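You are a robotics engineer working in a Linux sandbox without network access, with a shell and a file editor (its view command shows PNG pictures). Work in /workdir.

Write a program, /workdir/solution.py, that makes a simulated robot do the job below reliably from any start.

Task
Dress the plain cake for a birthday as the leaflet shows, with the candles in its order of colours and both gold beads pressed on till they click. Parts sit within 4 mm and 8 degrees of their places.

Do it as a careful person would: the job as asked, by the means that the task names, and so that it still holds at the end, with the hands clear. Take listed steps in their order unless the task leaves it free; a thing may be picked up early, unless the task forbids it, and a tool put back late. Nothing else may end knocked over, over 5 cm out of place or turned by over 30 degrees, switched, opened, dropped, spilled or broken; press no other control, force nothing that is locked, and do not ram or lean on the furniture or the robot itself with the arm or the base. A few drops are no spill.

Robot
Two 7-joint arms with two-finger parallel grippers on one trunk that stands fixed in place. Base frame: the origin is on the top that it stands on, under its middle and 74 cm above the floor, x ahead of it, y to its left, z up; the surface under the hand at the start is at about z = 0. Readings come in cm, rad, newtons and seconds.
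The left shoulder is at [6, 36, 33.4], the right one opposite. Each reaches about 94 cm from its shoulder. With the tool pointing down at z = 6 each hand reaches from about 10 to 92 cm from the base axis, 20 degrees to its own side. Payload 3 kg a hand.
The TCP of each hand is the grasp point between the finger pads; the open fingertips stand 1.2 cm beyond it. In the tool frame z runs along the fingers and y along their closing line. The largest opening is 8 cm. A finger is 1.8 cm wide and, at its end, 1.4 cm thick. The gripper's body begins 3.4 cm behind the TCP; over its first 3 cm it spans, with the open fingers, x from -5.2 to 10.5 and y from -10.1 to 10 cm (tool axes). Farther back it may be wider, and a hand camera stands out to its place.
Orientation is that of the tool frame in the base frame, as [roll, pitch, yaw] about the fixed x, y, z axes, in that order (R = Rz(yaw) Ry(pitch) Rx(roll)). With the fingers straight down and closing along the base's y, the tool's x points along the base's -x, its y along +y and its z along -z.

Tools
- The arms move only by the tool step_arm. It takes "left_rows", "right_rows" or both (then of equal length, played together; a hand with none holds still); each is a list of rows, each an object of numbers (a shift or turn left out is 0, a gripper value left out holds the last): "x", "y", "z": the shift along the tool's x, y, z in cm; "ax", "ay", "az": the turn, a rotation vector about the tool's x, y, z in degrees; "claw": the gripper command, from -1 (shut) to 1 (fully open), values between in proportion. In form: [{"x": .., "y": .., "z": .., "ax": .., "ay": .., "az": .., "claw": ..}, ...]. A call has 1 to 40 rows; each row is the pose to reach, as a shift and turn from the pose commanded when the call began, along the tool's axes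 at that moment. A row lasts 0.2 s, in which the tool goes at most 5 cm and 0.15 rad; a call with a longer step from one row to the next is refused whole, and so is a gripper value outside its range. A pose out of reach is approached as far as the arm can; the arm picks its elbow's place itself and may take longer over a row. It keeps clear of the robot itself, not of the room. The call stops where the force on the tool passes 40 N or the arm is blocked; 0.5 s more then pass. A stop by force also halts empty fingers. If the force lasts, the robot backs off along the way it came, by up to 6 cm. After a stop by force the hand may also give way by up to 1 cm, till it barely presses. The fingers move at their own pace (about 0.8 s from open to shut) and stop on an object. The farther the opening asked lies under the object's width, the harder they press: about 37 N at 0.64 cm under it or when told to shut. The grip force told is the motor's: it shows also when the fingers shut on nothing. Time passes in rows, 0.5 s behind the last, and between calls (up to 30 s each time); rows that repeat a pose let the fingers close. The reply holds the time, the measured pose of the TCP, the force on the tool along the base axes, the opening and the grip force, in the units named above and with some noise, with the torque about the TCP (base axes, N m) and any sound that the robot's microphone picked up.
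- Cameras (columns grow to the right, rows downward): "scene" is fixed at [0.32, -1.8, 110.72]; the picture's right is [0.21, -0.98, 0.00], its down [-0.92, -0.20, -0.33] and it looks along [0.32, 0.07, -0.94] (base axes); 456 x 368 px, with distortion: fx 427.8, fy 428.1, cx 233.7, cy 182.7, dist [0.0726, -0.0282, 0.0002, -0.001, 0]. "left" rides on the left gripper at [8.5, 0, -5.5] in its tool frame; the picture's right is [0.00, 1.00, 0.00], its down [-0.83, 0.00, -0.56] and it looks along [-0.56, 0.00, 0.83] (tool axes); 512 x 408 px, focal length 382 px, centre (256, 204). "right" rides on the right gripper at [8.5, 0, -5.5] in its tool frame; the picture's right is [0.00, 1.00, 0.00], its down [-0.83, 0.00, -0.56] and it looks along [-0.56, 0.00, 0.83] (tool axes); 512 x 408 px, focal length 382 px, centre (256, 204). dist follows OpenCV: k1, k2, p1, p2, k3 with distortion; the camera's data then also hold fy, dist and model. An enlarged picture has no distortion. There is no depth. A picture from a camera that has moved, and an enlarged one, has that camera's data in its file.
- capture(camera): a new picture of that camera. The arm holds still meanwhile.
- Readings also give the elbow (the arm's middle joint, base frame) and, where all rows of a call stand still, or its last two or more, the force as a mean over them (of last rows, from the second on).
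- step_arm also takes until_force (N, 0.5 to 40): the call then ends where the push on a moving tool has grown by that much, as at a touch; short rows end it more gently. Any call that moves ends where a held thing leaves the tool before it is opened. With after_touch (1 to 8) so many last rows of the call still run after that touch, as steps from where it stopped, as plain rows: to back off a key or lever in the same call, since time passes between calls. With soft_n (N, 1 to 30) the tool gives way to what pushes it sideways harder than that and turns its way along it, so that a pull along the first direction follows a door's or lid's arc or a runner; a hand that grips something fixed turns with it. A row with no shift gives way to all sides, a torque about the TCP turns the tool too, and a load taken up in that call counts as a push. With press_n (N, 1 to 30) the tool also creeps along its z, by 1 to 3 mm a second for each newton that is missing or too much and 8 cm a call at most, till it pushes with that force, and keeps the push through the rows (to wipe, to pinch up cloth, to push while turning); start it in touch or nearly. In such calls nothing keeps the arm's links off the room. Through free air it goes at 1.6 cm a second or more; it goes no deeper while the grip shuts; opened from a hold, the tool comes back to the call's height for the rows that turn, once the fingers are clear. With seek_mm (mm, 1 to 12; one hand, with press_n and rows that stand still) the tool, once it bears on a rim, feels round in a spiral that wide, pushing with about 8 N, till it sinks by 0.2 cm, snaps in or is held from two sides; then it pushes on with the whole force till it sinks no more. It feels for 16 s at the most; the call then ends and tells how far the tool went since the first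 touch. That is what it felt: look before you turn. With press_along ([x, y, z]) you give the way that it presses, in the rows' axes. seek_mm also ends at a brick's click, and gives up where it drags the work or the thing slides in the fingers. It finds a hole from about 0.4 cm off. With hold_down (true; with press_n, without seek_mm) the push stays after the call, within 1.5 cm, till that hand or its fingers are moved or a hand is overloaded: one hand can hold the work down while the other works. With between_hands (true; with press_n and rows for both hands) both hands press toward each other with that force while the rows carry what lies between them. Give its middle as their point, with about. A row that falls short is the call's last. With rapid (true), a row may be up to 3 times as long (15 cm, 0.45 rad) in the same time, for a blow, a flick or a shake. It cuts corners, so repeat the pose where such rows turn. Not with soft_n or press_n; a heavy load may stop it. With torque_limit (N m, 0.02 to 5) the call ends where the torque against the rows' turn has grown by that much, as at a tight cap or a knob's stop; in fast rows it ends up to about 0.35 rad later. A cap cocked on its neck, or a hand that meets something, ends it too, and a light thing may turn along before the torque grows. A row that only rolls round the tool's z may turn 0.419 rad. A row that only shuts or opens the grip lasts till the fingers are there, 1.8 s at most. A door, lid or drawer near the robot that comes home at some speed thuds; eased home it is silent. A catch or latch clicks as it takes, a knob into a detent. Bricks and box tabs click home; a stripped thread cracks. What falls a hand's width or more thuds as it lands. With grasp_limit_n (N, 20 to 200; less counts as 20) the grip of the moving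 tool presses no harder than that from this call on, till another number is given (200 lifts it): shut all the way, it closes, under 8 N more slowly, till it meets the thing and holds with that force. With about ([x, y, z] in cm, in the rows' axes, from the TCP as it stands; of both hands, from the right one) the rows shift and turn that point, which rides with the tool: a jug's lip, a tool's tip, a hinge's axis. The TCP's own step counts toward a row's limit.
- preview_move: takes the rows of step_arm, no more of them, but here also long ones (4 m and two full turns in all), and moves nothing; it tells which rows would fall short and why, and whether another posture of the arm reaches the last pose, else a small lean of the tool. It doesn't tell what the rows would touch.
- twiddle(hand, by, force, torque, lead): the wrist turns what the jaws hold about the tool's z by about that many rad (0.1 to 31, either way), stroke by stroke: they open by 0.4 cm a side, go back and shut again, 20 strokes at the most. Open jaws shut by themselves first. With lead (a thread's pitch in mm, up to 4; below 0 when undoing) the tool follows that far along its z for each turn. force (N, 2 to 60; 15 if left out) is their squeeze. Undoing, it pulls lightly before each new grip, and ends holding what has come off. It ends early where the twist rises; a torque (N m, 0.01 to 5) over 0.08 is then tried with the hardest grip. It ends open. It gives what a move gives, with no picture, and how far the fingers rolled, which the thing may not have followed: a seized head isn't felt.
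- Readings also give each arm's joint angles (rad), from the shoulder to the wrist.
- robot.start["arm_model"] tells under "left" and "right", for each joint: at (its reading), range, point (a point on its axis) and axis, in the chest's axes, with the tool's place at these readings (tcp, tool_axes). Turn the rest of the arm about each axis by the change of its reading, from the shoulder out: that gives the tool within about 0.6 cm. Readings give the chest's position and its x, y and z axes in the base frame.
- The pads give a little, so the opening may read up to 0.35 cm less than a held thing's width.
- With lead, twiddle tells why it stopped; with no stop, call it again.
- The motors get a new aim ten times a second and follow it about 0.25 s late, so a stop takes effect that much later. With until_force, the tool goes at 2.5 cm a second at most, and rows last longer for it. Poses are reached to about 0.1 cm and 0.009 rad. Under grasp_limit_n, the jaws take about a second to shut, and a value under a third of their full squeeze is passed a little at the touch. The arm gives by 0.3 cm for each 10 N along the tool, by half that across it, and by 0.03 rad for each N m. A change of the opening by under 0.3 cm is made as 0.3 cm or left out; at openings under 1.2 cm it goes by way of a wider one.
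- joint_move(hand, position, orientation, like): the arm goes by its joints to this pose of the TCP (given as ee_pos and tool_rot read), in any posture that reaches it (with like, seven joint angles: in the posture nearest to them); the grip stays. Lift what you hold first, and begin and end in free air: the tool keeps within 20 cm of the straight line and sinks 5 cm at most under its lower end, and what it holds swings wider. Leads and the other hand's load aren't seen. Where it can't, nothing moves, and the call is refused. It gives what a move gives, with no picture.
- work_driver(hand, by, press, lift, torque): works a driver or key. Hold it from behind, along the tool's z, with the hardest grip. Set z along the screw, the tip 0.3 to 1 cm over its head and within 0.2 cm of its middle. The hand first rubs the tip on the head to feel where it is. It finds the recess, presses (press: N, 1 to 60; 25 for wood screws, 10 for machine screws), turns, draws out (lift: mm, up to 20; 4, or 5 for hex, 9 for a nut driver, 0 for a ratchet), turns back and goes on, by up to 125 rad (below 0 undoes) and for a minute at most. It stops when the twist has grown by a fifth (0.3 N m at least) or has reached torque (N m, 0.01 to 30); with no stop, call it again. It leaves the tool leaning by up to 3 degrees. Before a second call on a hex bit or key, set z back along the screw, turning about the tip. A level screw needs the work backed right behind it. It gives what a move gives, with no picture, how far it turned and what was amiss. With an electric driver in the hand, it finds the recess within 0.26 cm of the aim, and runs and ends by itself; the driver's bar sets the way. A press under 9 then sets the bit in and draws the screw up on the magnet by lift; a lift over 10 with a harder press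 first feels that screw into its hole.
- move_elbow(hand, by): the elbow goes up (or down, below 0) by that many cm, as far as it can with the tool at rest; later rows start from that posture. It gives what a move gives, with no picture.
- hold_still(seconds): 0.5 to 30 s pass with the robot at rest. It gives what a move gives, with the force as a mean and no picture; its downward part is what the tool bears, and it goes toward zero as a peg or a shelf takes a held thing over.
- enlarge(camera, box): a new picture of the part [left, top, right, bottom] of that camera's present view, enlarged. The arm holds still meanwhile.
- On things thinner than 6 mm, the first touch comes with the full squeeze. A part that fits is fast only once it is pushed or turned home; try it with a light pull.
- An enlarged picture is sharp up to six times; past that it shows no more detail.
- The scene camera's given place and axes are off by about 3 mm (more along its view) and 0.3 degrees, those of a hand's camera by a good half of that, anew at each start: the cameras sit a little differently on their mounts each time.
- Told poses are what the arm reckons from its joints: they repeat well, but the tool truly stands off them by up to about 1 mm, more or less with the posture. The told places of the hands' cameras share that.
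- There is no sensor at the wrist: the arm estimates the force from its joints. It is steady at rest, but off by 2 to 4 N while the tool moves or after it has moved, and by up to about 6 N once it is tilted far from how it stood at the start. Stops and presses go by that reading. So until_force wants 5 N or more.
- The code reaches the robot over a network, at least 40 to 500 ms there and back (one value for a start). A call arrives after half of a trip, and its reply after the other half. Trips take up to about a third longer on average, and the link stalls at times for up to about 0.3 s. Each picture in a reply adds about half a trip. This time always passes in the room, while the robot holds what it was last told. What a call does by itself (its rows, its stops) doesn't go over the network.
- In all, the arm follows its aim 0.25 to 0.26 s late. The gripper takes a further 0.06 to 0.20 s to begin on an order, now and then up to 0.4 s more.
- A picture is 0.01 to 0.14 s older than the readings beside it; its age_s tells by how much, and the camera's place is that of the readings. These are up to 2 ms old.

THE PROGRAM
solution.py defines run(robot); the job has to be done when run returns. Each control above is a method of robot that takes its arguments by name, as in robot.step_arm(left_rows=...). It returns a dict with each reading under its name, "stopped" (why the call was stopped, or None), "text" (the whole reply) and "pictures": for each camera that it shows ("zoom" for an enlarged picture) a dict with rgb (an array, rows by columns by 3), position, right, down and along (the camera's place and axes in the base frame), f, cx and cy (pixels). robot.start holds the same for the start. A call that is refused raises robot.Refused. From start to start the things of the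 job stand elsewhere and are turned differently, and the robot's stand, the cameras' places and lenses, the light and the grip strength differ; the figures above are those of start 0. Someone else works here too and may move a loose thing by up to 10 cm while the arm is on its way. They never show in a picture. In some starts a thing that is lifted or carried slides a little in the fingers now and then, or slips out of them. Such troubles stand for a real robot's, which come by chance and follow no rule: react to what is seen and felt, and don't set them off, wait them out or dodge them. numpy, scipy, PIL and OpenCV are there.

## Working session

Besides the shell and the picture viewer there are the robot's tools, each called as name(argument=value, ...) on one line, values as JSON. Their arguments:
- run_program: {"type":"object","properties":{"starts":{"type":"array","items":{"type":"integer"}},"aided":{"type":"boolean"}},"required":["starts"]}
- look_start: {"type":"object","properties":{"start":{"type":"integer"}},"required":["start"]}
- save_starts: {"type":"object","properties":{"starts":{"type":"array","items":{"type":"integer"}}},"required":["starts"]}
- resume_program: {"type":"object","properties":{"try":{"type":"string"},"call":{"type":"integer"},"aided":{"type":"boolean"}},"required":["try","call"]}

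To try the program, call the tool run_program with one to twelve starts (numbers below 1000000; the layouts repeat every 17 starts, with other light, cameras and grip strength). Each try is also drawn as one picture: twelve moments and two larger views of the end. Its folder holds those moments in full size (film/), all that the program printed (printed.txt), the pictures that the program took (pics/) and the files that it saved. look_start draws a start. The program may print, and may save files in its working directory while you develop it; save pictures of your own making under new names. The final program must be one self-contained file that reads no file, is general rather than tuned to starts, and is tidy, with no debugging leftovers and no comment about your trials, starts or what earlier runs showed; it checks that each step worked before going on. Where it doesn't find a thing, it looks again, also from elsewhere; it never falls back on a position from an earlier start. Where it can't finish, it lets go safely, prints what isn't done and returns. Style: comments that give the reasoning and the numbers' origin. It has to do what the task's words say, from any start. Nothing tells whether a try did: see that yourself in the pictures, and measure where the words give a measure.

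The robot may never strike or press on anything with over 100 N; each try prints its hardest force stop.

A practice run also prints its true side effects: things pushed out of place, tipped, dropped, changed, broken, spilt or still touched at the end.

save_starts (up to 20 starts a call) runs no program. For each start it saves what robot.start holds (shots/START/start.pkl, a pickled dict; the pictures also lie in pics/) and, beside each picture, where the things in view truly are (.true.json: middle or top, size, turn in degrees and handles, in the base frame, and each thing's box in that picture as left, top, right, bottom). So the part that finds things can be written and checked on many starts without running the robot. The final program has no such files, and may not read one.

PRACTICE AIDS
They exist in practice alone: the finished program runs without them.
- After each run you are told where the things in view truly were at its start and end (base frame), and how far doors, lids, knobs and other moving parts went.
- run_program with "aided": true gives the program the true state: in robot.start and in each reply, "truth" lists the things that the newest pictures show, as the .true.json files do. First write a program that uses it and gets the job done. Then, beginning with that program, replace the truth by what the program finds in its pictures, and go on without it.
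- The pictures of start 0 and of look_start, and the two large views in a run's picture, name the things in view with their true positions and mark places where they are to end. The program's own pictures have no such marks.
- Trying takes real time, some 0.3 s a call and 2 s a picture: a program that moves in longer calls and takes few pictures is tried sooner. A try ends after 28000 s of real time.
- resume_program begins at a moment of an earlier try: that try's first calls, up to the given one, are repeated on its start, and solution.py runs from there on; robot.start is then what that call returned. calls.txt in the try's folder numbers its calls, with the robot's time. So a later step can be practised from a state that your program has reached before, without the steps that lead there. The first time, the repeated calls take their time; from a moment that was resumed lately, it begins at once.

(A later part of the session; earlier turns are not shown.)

```bash
cd /workdir; cat /tmp/o1 /tmp/o2 | tail -60; ps aux | grep plan1 | head; wc -l src/*; cat build.py; cat dev/hooks.py
```

```text
0 bead on the right pole t179c PICK-r(0,179) LAY t179 PICK-r(39,139) r2 LAY t123 r2 r3 r4 PICK-l(24,99) r3 PLACE 13.6s
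0 holder 4 t98c PICK-l(16,95) ROUGH(w3.8 o4.6) r2 LAY t98 p4 r3 r2 PICK-l(1,99) r2 r1 HAND(20) PLACE 5.1s
1 holder 4 t99c p2 PICK-l(17,109) ROUGH(w2.3 o3.8) r4 LAY t99 p4 r3 r2 PICK-l(0,99) r1 HAND(0) r2 PLACE 5.6s
4 holder 3 t0c r2 r2 p3 r3 PICK-l(10,10) r4 PLACE 12.1s
4 holder 4 t97c p2 NOWAY[29. 29.  2.] t100c r3 PICK-r(1,98) ROUGH(w2.4 o3.7) r2 LAY t100 PICK-r(9,109) r1 HAND(0) r2 PLACE 16.2s
5 holder 3 t100c r2 PICK-l(5,103) ROUGH(w2.3 o4.9) r2 LAY t100 p4 r2 p2 r4 p3 r2 PICK-r(10,89) r2 r1 HAND(0) PLACE 12.5s
6 holder 3 t101c r2 PICK-l(11,92) ROUGH(w2.2 o3.4) r4 LAY t101 p3 r3 PICK-l(21,80) r1 HAND(10) r2 PLACE 9.8s
6 holder 2 t99c PICK-l(15,107) ROUGH(w3.2 o5.4) r2 LAY t99 p2 r3 PICK-l(9,90) r1 HAND(20) r2 PLACE 5.2s
7 banner t75c NOWAY[ 48. -17.   1.] !!FAIL no way 15.8s
7 holder 1 t100c r3 PICK-l(9,109) r6 LAY t99 p3 r2 r3 PICK-l(0,99) r2 r1 HAND(30) PLACE 5.6s
7 green candle !!FAIL none 0.0s
10 banner t0 PICK-r(44,44) ROUGH(w1.5 o2.8) r2 LAY t0 PICK-r(0,0) r2 PLACE 3.2s
10 holder 4 t99c p2 r3 PICK-r(1,101) ROUGH(w3.1 o5.5) r4 LAY t99 PICK-r(0,99) r3 r1 HAND(0) r2 PLACE 7.3s
11 bead on the left pole t179c r2 p3 r2 r3 PICK-r(9,170) ROUGH(w1.7 o2.4) r3 LAY t179 PICK-r(40,139) r2 LAY t123 PICK-r(45,80) r4 PLACE 14.1s
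12 holder 3 t100c r3 PICK-r(3,100) ROUGH(w3.8 o4.8) r4 LAY t100 r2 r2 p3 r4 PICK-r(10,90) r3 r1 HAND(20) r2 PLACE 14.3s
12 yellow candle !!FAIL none 0.0s
13 bead on the left pole t179 r2 r3 p3 PICK-r(40,139) r4 LAY t123 r2 r3 r3 PICK-l(24,99) r5 PLACE 14.9s
14 yellow candle !!FAIL none 0.0s
15 holder 1 t1c p2 PICK-l(30,30) ROUGH(w1.6 o2.7) r3 LAY t1 p4 r2 p3 PICK-r(38,40) r2 PLACE 18.4s
15 holder 5 t99c p2 PICK-l(8,99) ROUGH(w3.8 o4.7) r3 LAY t99 p2 r2 r2 PICK-l(0,99) r1 HAND(20) r2 PLACE 9.7s
15 green candle !!FAIL none 0.0s
16 bead on the left pole t179 r2 p2 r2 PICK-r(40,139) r4 LAY t123 r2 r4 r6 PICK-l(24,99) r5 PLACE 13.0s
agent     5570  0.0  0.0   4320  2620 ?        S    00:40   0:00 grep plan1
    91 src/p1_base.py
   333 src/p2_fit.py
   208 src/p3_body.py
   247 src/p4_parts.py
   146 src/p5_arm.py
   256 src/p6_scene.py
   403 src/p7_plan.py
   451 src/p8_job.py
  2135 total
import sys,glob
s=''.join(open(f).read() for f in sorted(glob.glob('/workdir/src/p*.py')))
if 'dev' in sys.argv: s+='\n\n'+open('/workdir/dev/hooks.py').read()
for a in sys.argv[1:]:
    if a.endswith('.py'): s+='\n\n'+open(a).read()
compile(s,'solution.py','exec')
open('/workdir/solution.py','w').write(s); print(s.count('\n'),'lines')
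# ---- DEV HOOKS
import time as _time, pickle as _pickle, traceback as _tb, sys as _sys
np.set_printoptions(precision=2, suppress=True, linewidth=200)
class _D: t=0; n=0; rec=[]; f=None; depth=0; truth=[]; quiet=False
def _log(*a):
    if _D.f is None: _D.f=open('log.txt','w')
    print('%4d %5.0f %4.0f'%(_D.n,_D.t,_time.process_time()),' '*_D.depth+' '.join(str(x) for x in a),file=_D.f,flush=True)
class _Rec:
    def __init__(s,robot):
        s.robot,s.Refused,s.start=robot,robot.Refused,robot.start
        _D.rec.append(('start',{},robot.start))
    def __getattr__(s,name):
        def call(**k):
            _D.n+=1
            try: r=getattr(s.robot,name)(**k)
            except s.Refused as e:
                _D.rec.append((name,k,str(e))); _log('REFUSED',name,e); raise
            _D.t=r.get('time',_D.t)
            if r.get('truth'): _D.truth=r['truth']
            if r.get('stopped'): _log('STOPPED',name,r['stopped'])
            for l in r['text'].split('\n'):
                if 'heard' in l: _log('HEARD',l)
            _D.rec.append((name,k,{**r,'pictures':{c:{**p,'rgb':None} for c,p in r.get('pictures',{}).items()}}))
            return r
        return call
def _est(e): return '%s t%.0f s%.2f e%.1f'%(e.centre,angle_between(e.T[:3,2],EZ)/DEG,e.support,e.evidence)
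def _err(e):
    c=[t for t in _D.truth if 'centre' in t]
    if not c: return ''
    t=min(c,key=lambda t:norm(np.array(t['centre'])-e.centre)); d=e.centre-t['centre']
    return 'err %s t%s'%(d,t.get('tilt')) if norm(d)<3 else 'err ?'
def _wrap(cls,name,before=None,after=None):
    f=getattr(cls,name)
    def g(*a,**k):
        if before: _log(name,before(*a,**k)); _D.depth+=1
        try: r=f(*a,**k)
        except Trouble as e:
            if not getattr(e,'logged',0): _log('TROUBLE in',name,e); e.logged=1
            raise
        finally:
            if before: _D.depth-=1
        if after: _log(name,'->',after(r,*a,**k))
        return r
    setattr(cls,name,g)
def _tilt(T): return '%s p%.0f y%.0f'%(T[:3,3].round(1),angle_between(T[:3,2],-EZ)/DEG,np.arctan2(-T[1,0],-T[0,0])/DEG)
_wrap(Job,'fill',lambda s,p:'===== '+p.name)
_wrap(Job,'find_leaflet',lambda s:'',lambda r,s:(r,_est(s.scene.leaflet)))
_wrap(Job,'survey',lambda s:'',lambda r,s:(_est(s.scene.cake.estimate),len(s.scene.boards),[p.colour for p in s.scene.parts]))
_wrap(Job,'examine',None,lambda r,s,arm,spot,k,c:'%s %s %s'%(c,spot,[_est(p.estimate) for p in s.scene.parts[-1:] if norm((p.estimate.centre-spot)[:2])<3]))
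_wrap(Job,'study',lambda s,p:p.kind.name+' '+_est(p.estimate),lambda r,s,p:_est(p.estimate)+' '+_err(p.estimate))
_wrap(Job,'pick',lambda s,p,pl:p.kind.name)
_wrap(Job,'go_look',None,lambda r,*a,**k:r.side+' '+_tilt(r.tool))
_wrap(Job,'see_load',None,lambda r,s,arm,*a:'%s s%.2f d%s a%.1f %s'%(r,arm.held.support,arm.held.centre-apply(arm.grip.held,arm.held.shape.centre),angle_between(arm.held.T[:3,2],arm.grip.held[:3,2])/DEG,_err(arm.held.moved(arm.tool))))
_wrap(Job,'hand_over',lambda s,g,m:g.side)
_wrap(Job,'lay_down',lambda s,a,st:a.side+' '+_tilt(st.tool))
_wrap(Job,'insert',lambda s,a,p,st:a.side+' '+_tilt(st.tool))
_wrap(Job,'press_bead',None,lambda r,s,arm,home:(r,arm.tool[2,3]-home[2,3]))
_wrap(Job,'push_home',None,lambda r,s,arm,k,home:(r,(arm.tool-home)[:3,3],arm.force))
_wrap(Job,'sits',None,lambda r,s,arm,p,pl:(r,_est(p.estimate),p.estimate.centre-apply(pl.goal(s.scene),p.kind.shape.centre),_err(p.estimate)))
_wrap(Planner,'picking',None,lambda r,s:'%s %s held %s a%.0f rise %s'%(r[0],_tilt(r[2].tool),r[1].held[:3,3],angle_between(r[1].held[:3,2],-EZ)/DEG,r[2].away))
_wrap(Arm,'shut_on',None,lambda r,s,p,g:'%.2f of %.2f'%(s.opening,g.width))
_follow=Thing.follow
def _f(s,view,*a,**k):
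    c=s.estimate.centre; r=_follow(s,view,*a,**k)
    _log('follow',getattr(getattr(s,'kind',0),'name','cake'),r,'d',s.estimate.centre-c,_est(s.estimate),_err(s.estimate) if hasattr(s,'kind') else ''); return r
Thing.follow=_f
_run=run
def run(robot):
    try: (globals().get('probe') or _run)(_Rec(robot))
    except Exception: _log(_tb.format_exc()); print(_tb.format_exc()[-500:])
    finally:
        _log('END')
        if not _D.quiet: _pickle.dump(_D.rec,open('rec.pkl','wb'))
```

```bash
cd /workdir; cat src/p1_base.py src/p2_fit.py
```

```text
import functools
import itertools
from typing import NamedTuple

import cv2
import numpy as np
from scipy.optimize import linear_sum_assignment
from scipy.spatial.transform import Rotation

# ---------------------------------------------------------------- geometry
# Lengths are in cm, angles in rad unless written with DEG. A pose is a 4 x 4 matrix.

DEG = np.pi / 180
EX, EY, EZ = np.eye(3)
norm = np.linalg.norm


class Trouble(Exception):
    """A step did not work out; the caller looks again and tries anew."""


def unit(v):
    v = np.asarray(v, float)
    return v / (norm(v, axis=-1, keepdims=True) + 1e-12)


def turn(vector):
    return Rotation.from_rotvec(vector).as_matrix()


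def turn_z(angle):
    c, s, o = np.cos(angle), np.sin(angle), np.zeros(np.shape(angle))
    return np.stack([c, -s, o, s, c, o, o, o, o + 1], -1).reshape(np.shape(angle) + (3, 3))


def turn_y(angle):
    c, s, o = np.cos(angle), np.sin(angle), np.zeros(np.shape(angle))
    return np.stack([c, o, s, o, o + 1, o, -s, o, c], -1).reshape(np.shape(angle) + (3, 3))


def pose(position=(0, 0, 0), rotation=np.eye(3)):
    position, rotation = np.asarray(position, float), np.asarray(rotation, float)
    out = np.zeros(np.broadcast_shapes(position.shape[:-1], rotation.shape[:-2]) + (4, 4))
    out[..., :3, :3], out[..., :3, 3], out[..., 3, 3] = rotation, position, 1
    return out


def inverse(T):
    back = np.swapaxes(T[..., :3, :3], -1, -2)
    return pose(-(back @ T[..., :3, 3:])[..., 0], back)


def apply(T, points):
    """Points (n x 3, or one) moved by a pose or by a stack of poses."""
    points = np.asarray(points, float)
    if points.ndim == 1:
        return T[..., :3, :3] @ points + T[..., :3, 3]
    return points @ np.swapaxes(T[..., :3, :3], -1, -2) + T[..., None, :3, 3]


def shifted(T, by):
    out = np.array(T)
    out[..., :3, 3] += by
    return out


def angle_between(a, b):
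    return np.arccos(np.clip(np.sum(unit(a) * unit(b), -1), -1, 1))


def least_turn(a, b):
    """The shortest rotation that takes direction a to direction b."""
    axis = np.cross(a, b)
    if norm(axis) < 1e-6:
        axis = np.cross(a, EX if abs(a[0]) < 0.9 else EY)
    return turn(unit(axis) * angle_between(a, b))


def direction(azimuth, from_up):
    return np.array([np.cos(azimuth) * np.sin(from_up), np.sin(azimuth) * np.sin(from_up), np.cos(from_up)])


def corners(low, high):
    return np.array(list(itertools.product(*zip(low, high))), float)


def along_line(a, b, step):
    """Points from a to b, at most step apart."""
    return np.linspace(a, b, int(np.ceil(norm(np.subtract(b, a)) / step)) + 1)


# ---------------------------------------------------------------- edge models
# Things are found by laying the edges of a model over a picture and moving the model till they agree.

class Lathe:
    """A solid of revolution about z. Its profile runs from the axis at the foot round to the axis at the top.

    A profile row is (radius, height, crease, rough): crease weighs the circle there where it is no outline
    (0: not seen), and rough is how far the real surface strays from the model up to the next row.
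    """
    CELL = 0.02

    def __init__(self, profile, at=(0, 0, 0)):
        self.r, self.z, self.crease, self.rough = np.array(profile, float).T
        self.at = np.array(at, float)
        self.normal = unit(np.stack([np.diff(self.z), -np.diff(self.r)], 1))
        self.low = np.array([-self.r.max(), -self.r.max(), self.z.min()]) + at
        self.high = np.array([self.r.max(), self.r.max(), self.z.max()]) + at
        outline = np.stack([self.r, self.z - self.z.min()], 1) / self.CELL
        section = np.zeros(np.ceil(outline.max(0)[::-1]).astype(int) + 2, np.uint8)
        cv2.fillPoly(section, [np.round(outline).astype(np.int32)], 1)
        # Shrunk by two cells, so that a point on the surface does not hide itself.
        self.section = cv2.erode(np.pad(section, ((2, 0), (0, 0))), np.ones((5, 5), np.uint8))[2:] > 0

    def radius_at(self, heights):
        """The outer radius at these heights, 0 beyond the ends."""
        share = (np.asarray(heights)[..., None] - self.z[:-1]) / (np.diff(self.z) + 1e-9)
        return np.where((share >= 0) & (share <= 1), self.r[:-1] + share * np.diff(self.r), 0).max(-1)

    def edges(self, eye, step):
        """Rows of (point, tangent, weight, rough) for outlines and creases, hidden or not."""
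        eye = eye - self.at
        reach, bearing = np.hypot(eye[0], eye[1]) + 1e-9, np.arctan2(eye[1], eye[0])
        out, up = self.normal.T
        # A face is turned to the eye where out * reach * cos(azimuth - bearing) exceeds this.
        level = out * self.r[:-1] + up * (self.z[:-1] - eye[2])
        rows = []
        for i in np.flatnonzero(np.abs(level) < out * reach):
            count = max(1, round(np.hypot(self.r[i + 1] - self.r[i], self.z[i + 1] - self.z[i]) / step))
            for azimuth in bearing + np.arccos(level[i] / (out[i] * reach)) * np.array([1, -1]):
                a, b = ([self.r[k] * np.cos(azimuth), self.r[k] * np.sin(azimuth), self.z[k]] for k in (i, i + 1))
                rows.append(line_edges(a, b, count, 1, self.rough[i]))
        for i in range(1, len(self.r) - 1):
            circle = circle_edges((0, 0, self.z[i]), self.r[i], step, 1, max(self.rough[i - 1:i + 1]))
            toward = (circle[:, 0] * eye[0] + circle[:, 1] * eye[1]) / self.r[i]
            before, after = out[i - 1] * toward > level[i - 1], out[i] * toward > level[i]
            convex = out[i - 1] * up[i] > up[i - 1] * out[i]
            circle[:, 6] = np.where(before & after, self.crease[i], (before ^ after) & convex)
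            rows.append(circle[circle[:, 6] > 0])
        rows = np.vstack(rows)
        rows[:, :3] += self.at
        return rows

    def hides(self, points, eye):
        way = unit(eye - points)
        near, far = slab(points, way, self.low, self.high)
        hidden = np.zeros(len(points), bool)
        hit = far > near
        t = near[hit, None] + (far - near)[hit, None] * np.linspace(0.02, 0.98, 32)
        p = points[hit, None] + way[hit, None] * t[..., None] - self.at
        row = np.clip(np.round((p[..., 2] - self.z.min()) / self.CELL).astype(int), 0, len(self.section) - 1)
        column = np.round(np.hypot(p[..., 0], p[..., 1]) / self.CELL).astype(int)
        hidden[hit] = self.section[row, np.minimum(column, self.section.shape[1] - 1)].any(1)
        return hidden


class Block:
    """A box that hides what lies behind it."""

    def __init__(self, low, high):
        self.low, self.high = np.array(low, float), np.array(high, float)

    def hides(self, points, eye):
        near, far = slab(points, unit(eye - points), self.low + 0.02, self.high - 0.02)
        return (far > near) & (near < norm(eye - points, axis=1))


def slab(start, way, low, high):
    """How far along each ray it enters and leaves a box."""
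    way = np.where(np.abs(way) < 1e-9, 1e-9, way)
    a, b = (np.asarray(low) - start) / way, (np.asarray(high) - start) / way
    return np.maximum(np.minimum(a, b).max(1), 0), np.maximum(a, b).min(1)


def line_edges(a, b, count, weight, rough):
    a, b = np.asarray(a, float), np.asarray(b, float)
    rows = np.empty((count, 8))
    rows[:, :3] = a + (b - a) * ((np.arange(count) + 0.5) / count)[:, None]
    rows[:, 3:6], rows[:, 6], rows[:, 7] = (b - a) / count, weight, rough
    return rows


def circle_edges(centre, radius, step, weight, rough):
    count = max(8, round(2 * np.pi * radius / step))
    a = np.arange(count) * 2 * np.pi / count
    rows = np.zeros((count, 8))
    rows[:, 0], rows[:, 1] = radius * np.cos(a), radius * np.sin(a)
    rows[:, 3], rows[:, 4] = -rows[:, 1] * 2 * np.pi / count, rows[:, 0] * 2 * np.pi / count
    rows[:, :3] += centre
    rows[:, 6], rows[:, 7] = weight, rough
    return rows


class Shape:
    """Solids and drawn edges of one rigid thing. grain (cm) is the finest detail needed to recognise it."""

    def __init__(self, centre, grain, step, solids=(), chains=(), circles=(), rough=0.0):
        self.centre, self.grain, self.step, self.solids = np.array(centre, float), grain, step, list(solids)
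        drawn = [line_edges(a, b, max(1, round(norm(np.subtract(b, a)) / step)), 1, rough)
                 for chain in chains for a, b in zip(chain, chain[1:])]
        drawn += [circle_edges(at, radius, step, 1, rough) for at, radius in circles]
        self.drawn = np.vstack(drawn + [np.zeros((0, 8))])
        extremes = np.vstack([self.drawn[:, :3]] + [corners(solid.low, solid.high) for solid in self.solids])
        self.box = corners(extremes.min(0), extremes.max(0))
        self.reach = norm(extremes - self.centre, axis=1).max()

    def hides(self, T, points, eye):
        back = inverse(T)
        points, eye = apply(back, points), apply(back, eye)
        hidden = np.zeros(len(points), bool)
        for solid in self.solids:
            hidden |= solid.hides(points, eye)
        return hidden

    def visible_edges(self, T, eye, screens):
        """The edges, in the base frame, that neither the thing itself nor a (shape, pose) in screens hides."""
        own_eye = apply(inverse(T), eye)
        rows = np.vstack([self.drawn] + [s.edges(own_eye, self.step) for s in self.solids if isinstance(s, Lathe)])
        rows[:, :3], rows[:, 3:6] = apply(T, rows[:, :3]), rows[:, 3:6] @ T[:3, :3].T
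        sight = unit(apply(T, self.centre) - eye)
        for shape, place in [(self, T)] + screens:
            if norm(np.cross(apply(place, shape.centre) - eye, sight)) < shape.reach + self.reach:
                rows = rows[~shape.hides(place, rows[:, :3], eye)]
        return rows


class View:
    """A picture with its camera's pose (x right, y down, z ahead) and the things known to be in the way."""
    # Brightness and two colour differences. Colour counts more, because shadows change it least.
    CHANNELS = np.array([[1 / 3, 1 / 3, 1 / 3], [1.1, -1.1, 0], [0.55, 0.55, -1.1]], np.float32)

    def __init__(self, rgb, camera, f, middle, screens=()):
        self.rgb, self.camera, self.f, self.middle = rgb, camera, f, np.array(middle, float)
        self.eye, self.size, self.screens = camera[:3, 3], np.array(rgb.shape[1::-1]), list(screens)
        self._levels, self._maps = {}, {}

    def project(self, points):
        p = apply(inverse(self.camera), points)
        return self.middle + self.f * p[..., :2] / np.maximum(p[..., 2:], 0.1)

    def ray(self, pixels):
        p = (np.asarray(pixels, float) - self.middle) / self.f
        return np.concatenate([p, np.ones_like(p[..., :1])], -1) @ self.camera[:3, :3].T

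    def on_level(self, pixels, height):
        ray = self.ray(pixels)
        return self.eye + ray * (height - self.eye[2]) / np.minimum(ray[..., 2:], -1e-3)

    def shows(self, pixels, border=0):
        return ((pixels >= border) & (pixels <= self.size - 1 - border)).all(-1)

    def pixels_per_cm(self, point):
        return self.f / max((point - self.eye) @ self.camera[:3, 2], 1)

    def slopes(self, level):
        """Colour gradients relative to the brightness, in the picture shrunk by 2 ** level."""
        if level not in self._levels:
            small = cv2.resize(self.rgb.astype(np.float32), None, fx=0.5 ** level, fy=0.5 ** level,
                               interpolation=cv2.INTER_AREA)
            image = cv2.GaussianBlur(cv2.transform(small, self.CHANNELS), (0, 0), 0.7 if level else 1.0)
            light = cv2.blur(image[..., 0], (7, 7))[..., None] + 25
            gx, gy = (cv2.Sobel(image, -1, dx, 1 - dx, scale=1 / 8) / light for dx in (1, 0))
            self._levels[level] = np.stack([(gx * gx).sum(2), (gx * gy).sum(2), (gy * gy).sum(2)], -1)
        return self._levels[level]

    def edge_maps(self, level):
        """For 12 directions of an edge's normal: how clearly such an edge runs within a pixel of each place."""
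        if level not in self._maps:
            maps = [clearness(edge_strength(self.slopes(level), np.cos(a), np.sin(a)))
                    for a in np.arange(12) * np.pi / 12]
            self._maps[level] = np.array([cv2.GaussianBlur(m, (0, 0), 0.6) for m in maps], np.float32)
        return self._maps[level]

    def pixel_motion(self, points, pivot):
        """How the pixels of points move with a shift and a small turn about the pivot: n x 2 x 6."""
        p = apply(inverse(self.camera), points)
        axes = self.camera[:3, :3].T
        shift = self.f / p[:, 2, None, None] * (axes[:2] - (p[:, :2] / p[:, 2:])[..., None] * axes[2])
        return np.concatenate([shift, np.cross((points - pivot)[:, None], shift)], 2)


def edge_strength(slopes, nx, ny):
    """The gradient across an edge with this normal, less the gradient along it."""
    xx, xy, yy = np.moveaxis(slopes, -1, 0)
    across = np.maximum(xx * nx * nx + 2 * xy * nx * ny + yy * ny * ny, 0)
    return np.maximum(np.sqrt(across) - 1.5 * np.sqrt(np.maximum(xx + yy - across, 0)), 0)


def clearness(strength):
    """0 for grain and shading (about 1 % a pixel), near 1 for a real edge (5 % and more)."""
    return strength ** 2 / (strength ** 2 + 0.025 ** 2)


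class Estimate:
    """A thing's pose and what is unknown about it.

    The columns of spread are one-sigma changes (shift, then turn about the shape's centre). What no column
    holds stays fixed: that is how "stands on the table" or "lies between the pads" is told to the fit.
    """

    def __init__(self, shape, T, spread):
        self.shape, self.T, self.spread = shape, T, spread
        self.support = 0.0      # the share of the model's visible edges that the last picture bore out
        self.evidence = 0.0     # cm of edge borne out less cm of edge missed, over all pictures
        self.exposed = 0.0      # cm of edge that the last picture should have shown

    @classmethod
    def about(cls, shape, T, shift, tilt, pivot=None):
        """With these sigmas (one or three each) along the frame's axes and about them, through the pivot."""
        spread = np.diag(np.concatenate([np.broadcast_to(shift, 3), np.broadcast_to(tilt, 3)]))
        if pivot is not None:
            spread[:3, 3:] = np.cross(spread[3:, 3:], apply(T, shape.centre) - pivot).T
        return cls(shape, T, spread)

    @property
    def centre(self):
        return apply(self.T, self.shape.centre)

    def changed(self, amounts, spread=None):
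        change, pivot = self.spread @ amounts, self.centre
        T = pose(pivot + change[:3], turn(change[3:])) @ shifted(self.T, -pivot)
        out = Estimate(self.shape, T, self.spread if spread is None else spread)
        out.support, out.evidence = self.support, self.evidence
        return out

    def moved(self, by):
        out = Estimate(self.shape, by @ self.T, np.kron(np.eye(2), by[:3, :3]) @ self.spread)
        out.support, out.evidence = self.support, self.evidence
        return out

    def favoured(self, evidence):
        self.evidence = evidence
        return self

    def loosened(self, shift, tilt=0.0):
        """The same, less certain by that much."""
        wider = np.hstack([self.spread, Estimate.about(self.shape, self.T, shift, tilt).spread])
        return self.changed(np.zeros(self.spread.shape[1]), np.linalg.qr(wider.T, mode='r').T)

    def in_view(self, view, screens):
        """Visible edges: points, pixels, normals in the picture, weights (cm as seen) and roughness (pixels)."""
        rows = self.shape.visible_edges(self.T, view.eye, view.screens + list(screens))
        pixels = view.project(rows[:, :3])
        rows, pixels = rows[view.shows(pixels, 3)], pixels[view.shows(pixels, 3)]
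        run, scale = view.project(rows[:, :3] + rows[:, 3:6]) - pixels, view.pixels_per_cm(self.centre)
        normals = unit(np.stack([run[:, 1], -run[:, 0]], 1))
        return rows[:, :3], pixels, normals, rows[:, 6] * norm(run, axis=1) / scale, rows[:, 7] * scale

    def coarse_level(self, view):
        return int(max(0, np.round(np.log2(view.pixels_per_cm(self.centre) * self.shape.grain))))

    def slid(self, view, screens=()):
        """Shifted across the picture, within three sigmas, to where most edges agree; with a rough score."""
        level = self.coarse_level(view)
        maps, k = view.edge_maps(level), 0.5 ** level
        _, pixels, normals, weights, _ = self.in_view(view, screens)
        motion = view.pixel_motion(self.centre[None], self.centre)[0] @ self.spread * k
        cover = motion @ motion.T + 0.5 * np.eye(2)
        rx, ry = np.minimum(np.ceil(3 * np.sqrt(np.diag(cover))), 60).astype(int)
        maps = np.pad(maps, ((0, 0), (ry, ry + 1), (rx, rx + 1)))
        bins = np.round(np.arctan2(normals[:, 1], normals[:, 0]) * 12 / np.pi).astype(int) % 12
        score = np.zeros((2 * ry + 1, 2 * rx + 1), np.float32)
        for (x, y), b, w in zip(np.round((pixels + 0.5) * k - 0.5).astype(int), bins, weights):
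            score += w * maps[b, y:y + 2 * ry + 1, x:x + 2 * rx + 1]
        shifts = np.stack(np.meshgrid(np.arange(-rx, rx + 1), np.arange(-ry, ry + 1)), -1)
        oddness = (shifts @ np.linalg.inv(cover) * shifts).sum(2)
        score -= (0.35 + 0.01 * oddness) * weights.sum()
        best = np.unravel_index(np.argmax(score), score.shape)
        return motion.T @ np.linalg.solve(cover - 0.49 * np.eye(2), shifts[best]), score[best]

    def fitted(self, views, amounts=None, screens=()):
        """Moved till its edges lie on those of the views, from coarse to fine (reweighted least squares)."""
        count = self.spread.shape[1]
        amounts = np.zeros(count) if amounts is None else amounts
        for finer, window in ((0, 2.5), (0, 1.5), (1, 2.0), (1, 1.5), (2, 2.0), (3, 1.5), (3, 1.2)):
            now = self.changed(amounts)
            found = [now.offsets(view, screens, max(0, now.coarse_level(view) - finer), window) for view in views]
            motion, offset, weight, clear, scale = (np.concatenate(column) for column in zip(*found))
            motion = motion @ self.spread
            # Neighbouring edge points err alike, so all together count as 30 independent ones.
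            trust = 30 * weight * clear / (weight.sum() + 1e-9)
            step = np.zeros(count)
            for width in (3.0, 2.0, 1.5):
                w = trust / (1 + ((offset - motion @ step) / width) ** 2) ** 2
                knowledge = motion.T * w @ motion + np.eye(count)
                step = np.linalg.solve(knowledge, motion.T @ (w * offset) - amounts)
            amounts = amounts + step
        borne_out = weight @ (clear / (1 + ((offset - motion @ step) / 1.5) ** 4))
        out = self.changed(amounts, self.spread @ np.linalg.cholesky(np.linalg.inv(knowledge)))
        out.support, out.exposed = borne_out / (weight.sum() + 1e-9), weight.sum()
        out.evidence += borne_out - weight.sum() * (0.4 + 0.005 * amounts @ amounts)
        return out

    def offsets(self, view, screens, level, window):
        """For each edge point, how far along its normal the picture's edge lies, in units of the expected error."""
        points, pixels, normals, weights, rough = self.in_view(view, screens)
        if not len(points):
            return np.zeros((0, 6)), *np.zeros((4, 0))
        k = 0.5 ** level
        window, error = np.hypot(window, rough * k), np.hypot(0.7, rough * k)
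        steps = np.arange(-int(2.5 * window.max()) - 3, int(2.5 * window.max()) + 4)
        places = (((pixels + 0.5) * k - 0.5)[:, None] + steps[:, None] * normals[:, None]).astype(np.float32)
        slopes = cv2.remap(view.slopes(level), places, None, cv2.INTER_LINEAR)
        strength = edge_strength(slopes, normals[:, :1], normals[:, 1:])
        # An edge is a narrow peak; shading and gleams are wide, and cancel against their values 3 pixels aside.
        before, middle, after = strength[:, 2:-4], strength[:, 3:-3], strength[:, 4:-2]
        sharp = np.maximum(middle - (strength[:, :-6] + strength[:, 6:]) / 2, 0)
        merit = ((middle >= before) & (middle > after)) * clearness(1.5 * sharp) * sharp ** 0.2
        merit *= np.exp(-0.5 * (steps[3:-3] / window[:, None]) ** 2)
        i = np.arange(len(points)), np.argmax(merit, 1)
        peak = 0.5 * (before[i] - after[i]) / np.minimum(before[i] - 2 * middle[i] + after[i], -1e-9)
        offset = steps[3:-3][i[1]] + np.clip(peak, -0.5, 0.5)
        motion = np.einsum('ni,nij->nj', normals, view.pixel_motion(points, self.centre)) * k
        return motion / error[:, None], offset / error, weights, clearness(1.5 * sharp[i]) * (merit[i] > 0), error


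def best_fits(guesses, view, keep, screens=()):
    """The guesses that suit the view best after fitting, the best first."""
    slid = [(guess, *guess.slid(view, screens)) for guess in guesses]
    slid.sort(key=lambda entry: -entry[2] - entry[0].evidence)
    fits = [guess.fitted([view], amounts, screens) for guess, amounts, _ in slid[:keep]]
    return sorted(fits, key=lambda fit: -fit.evidence)
```

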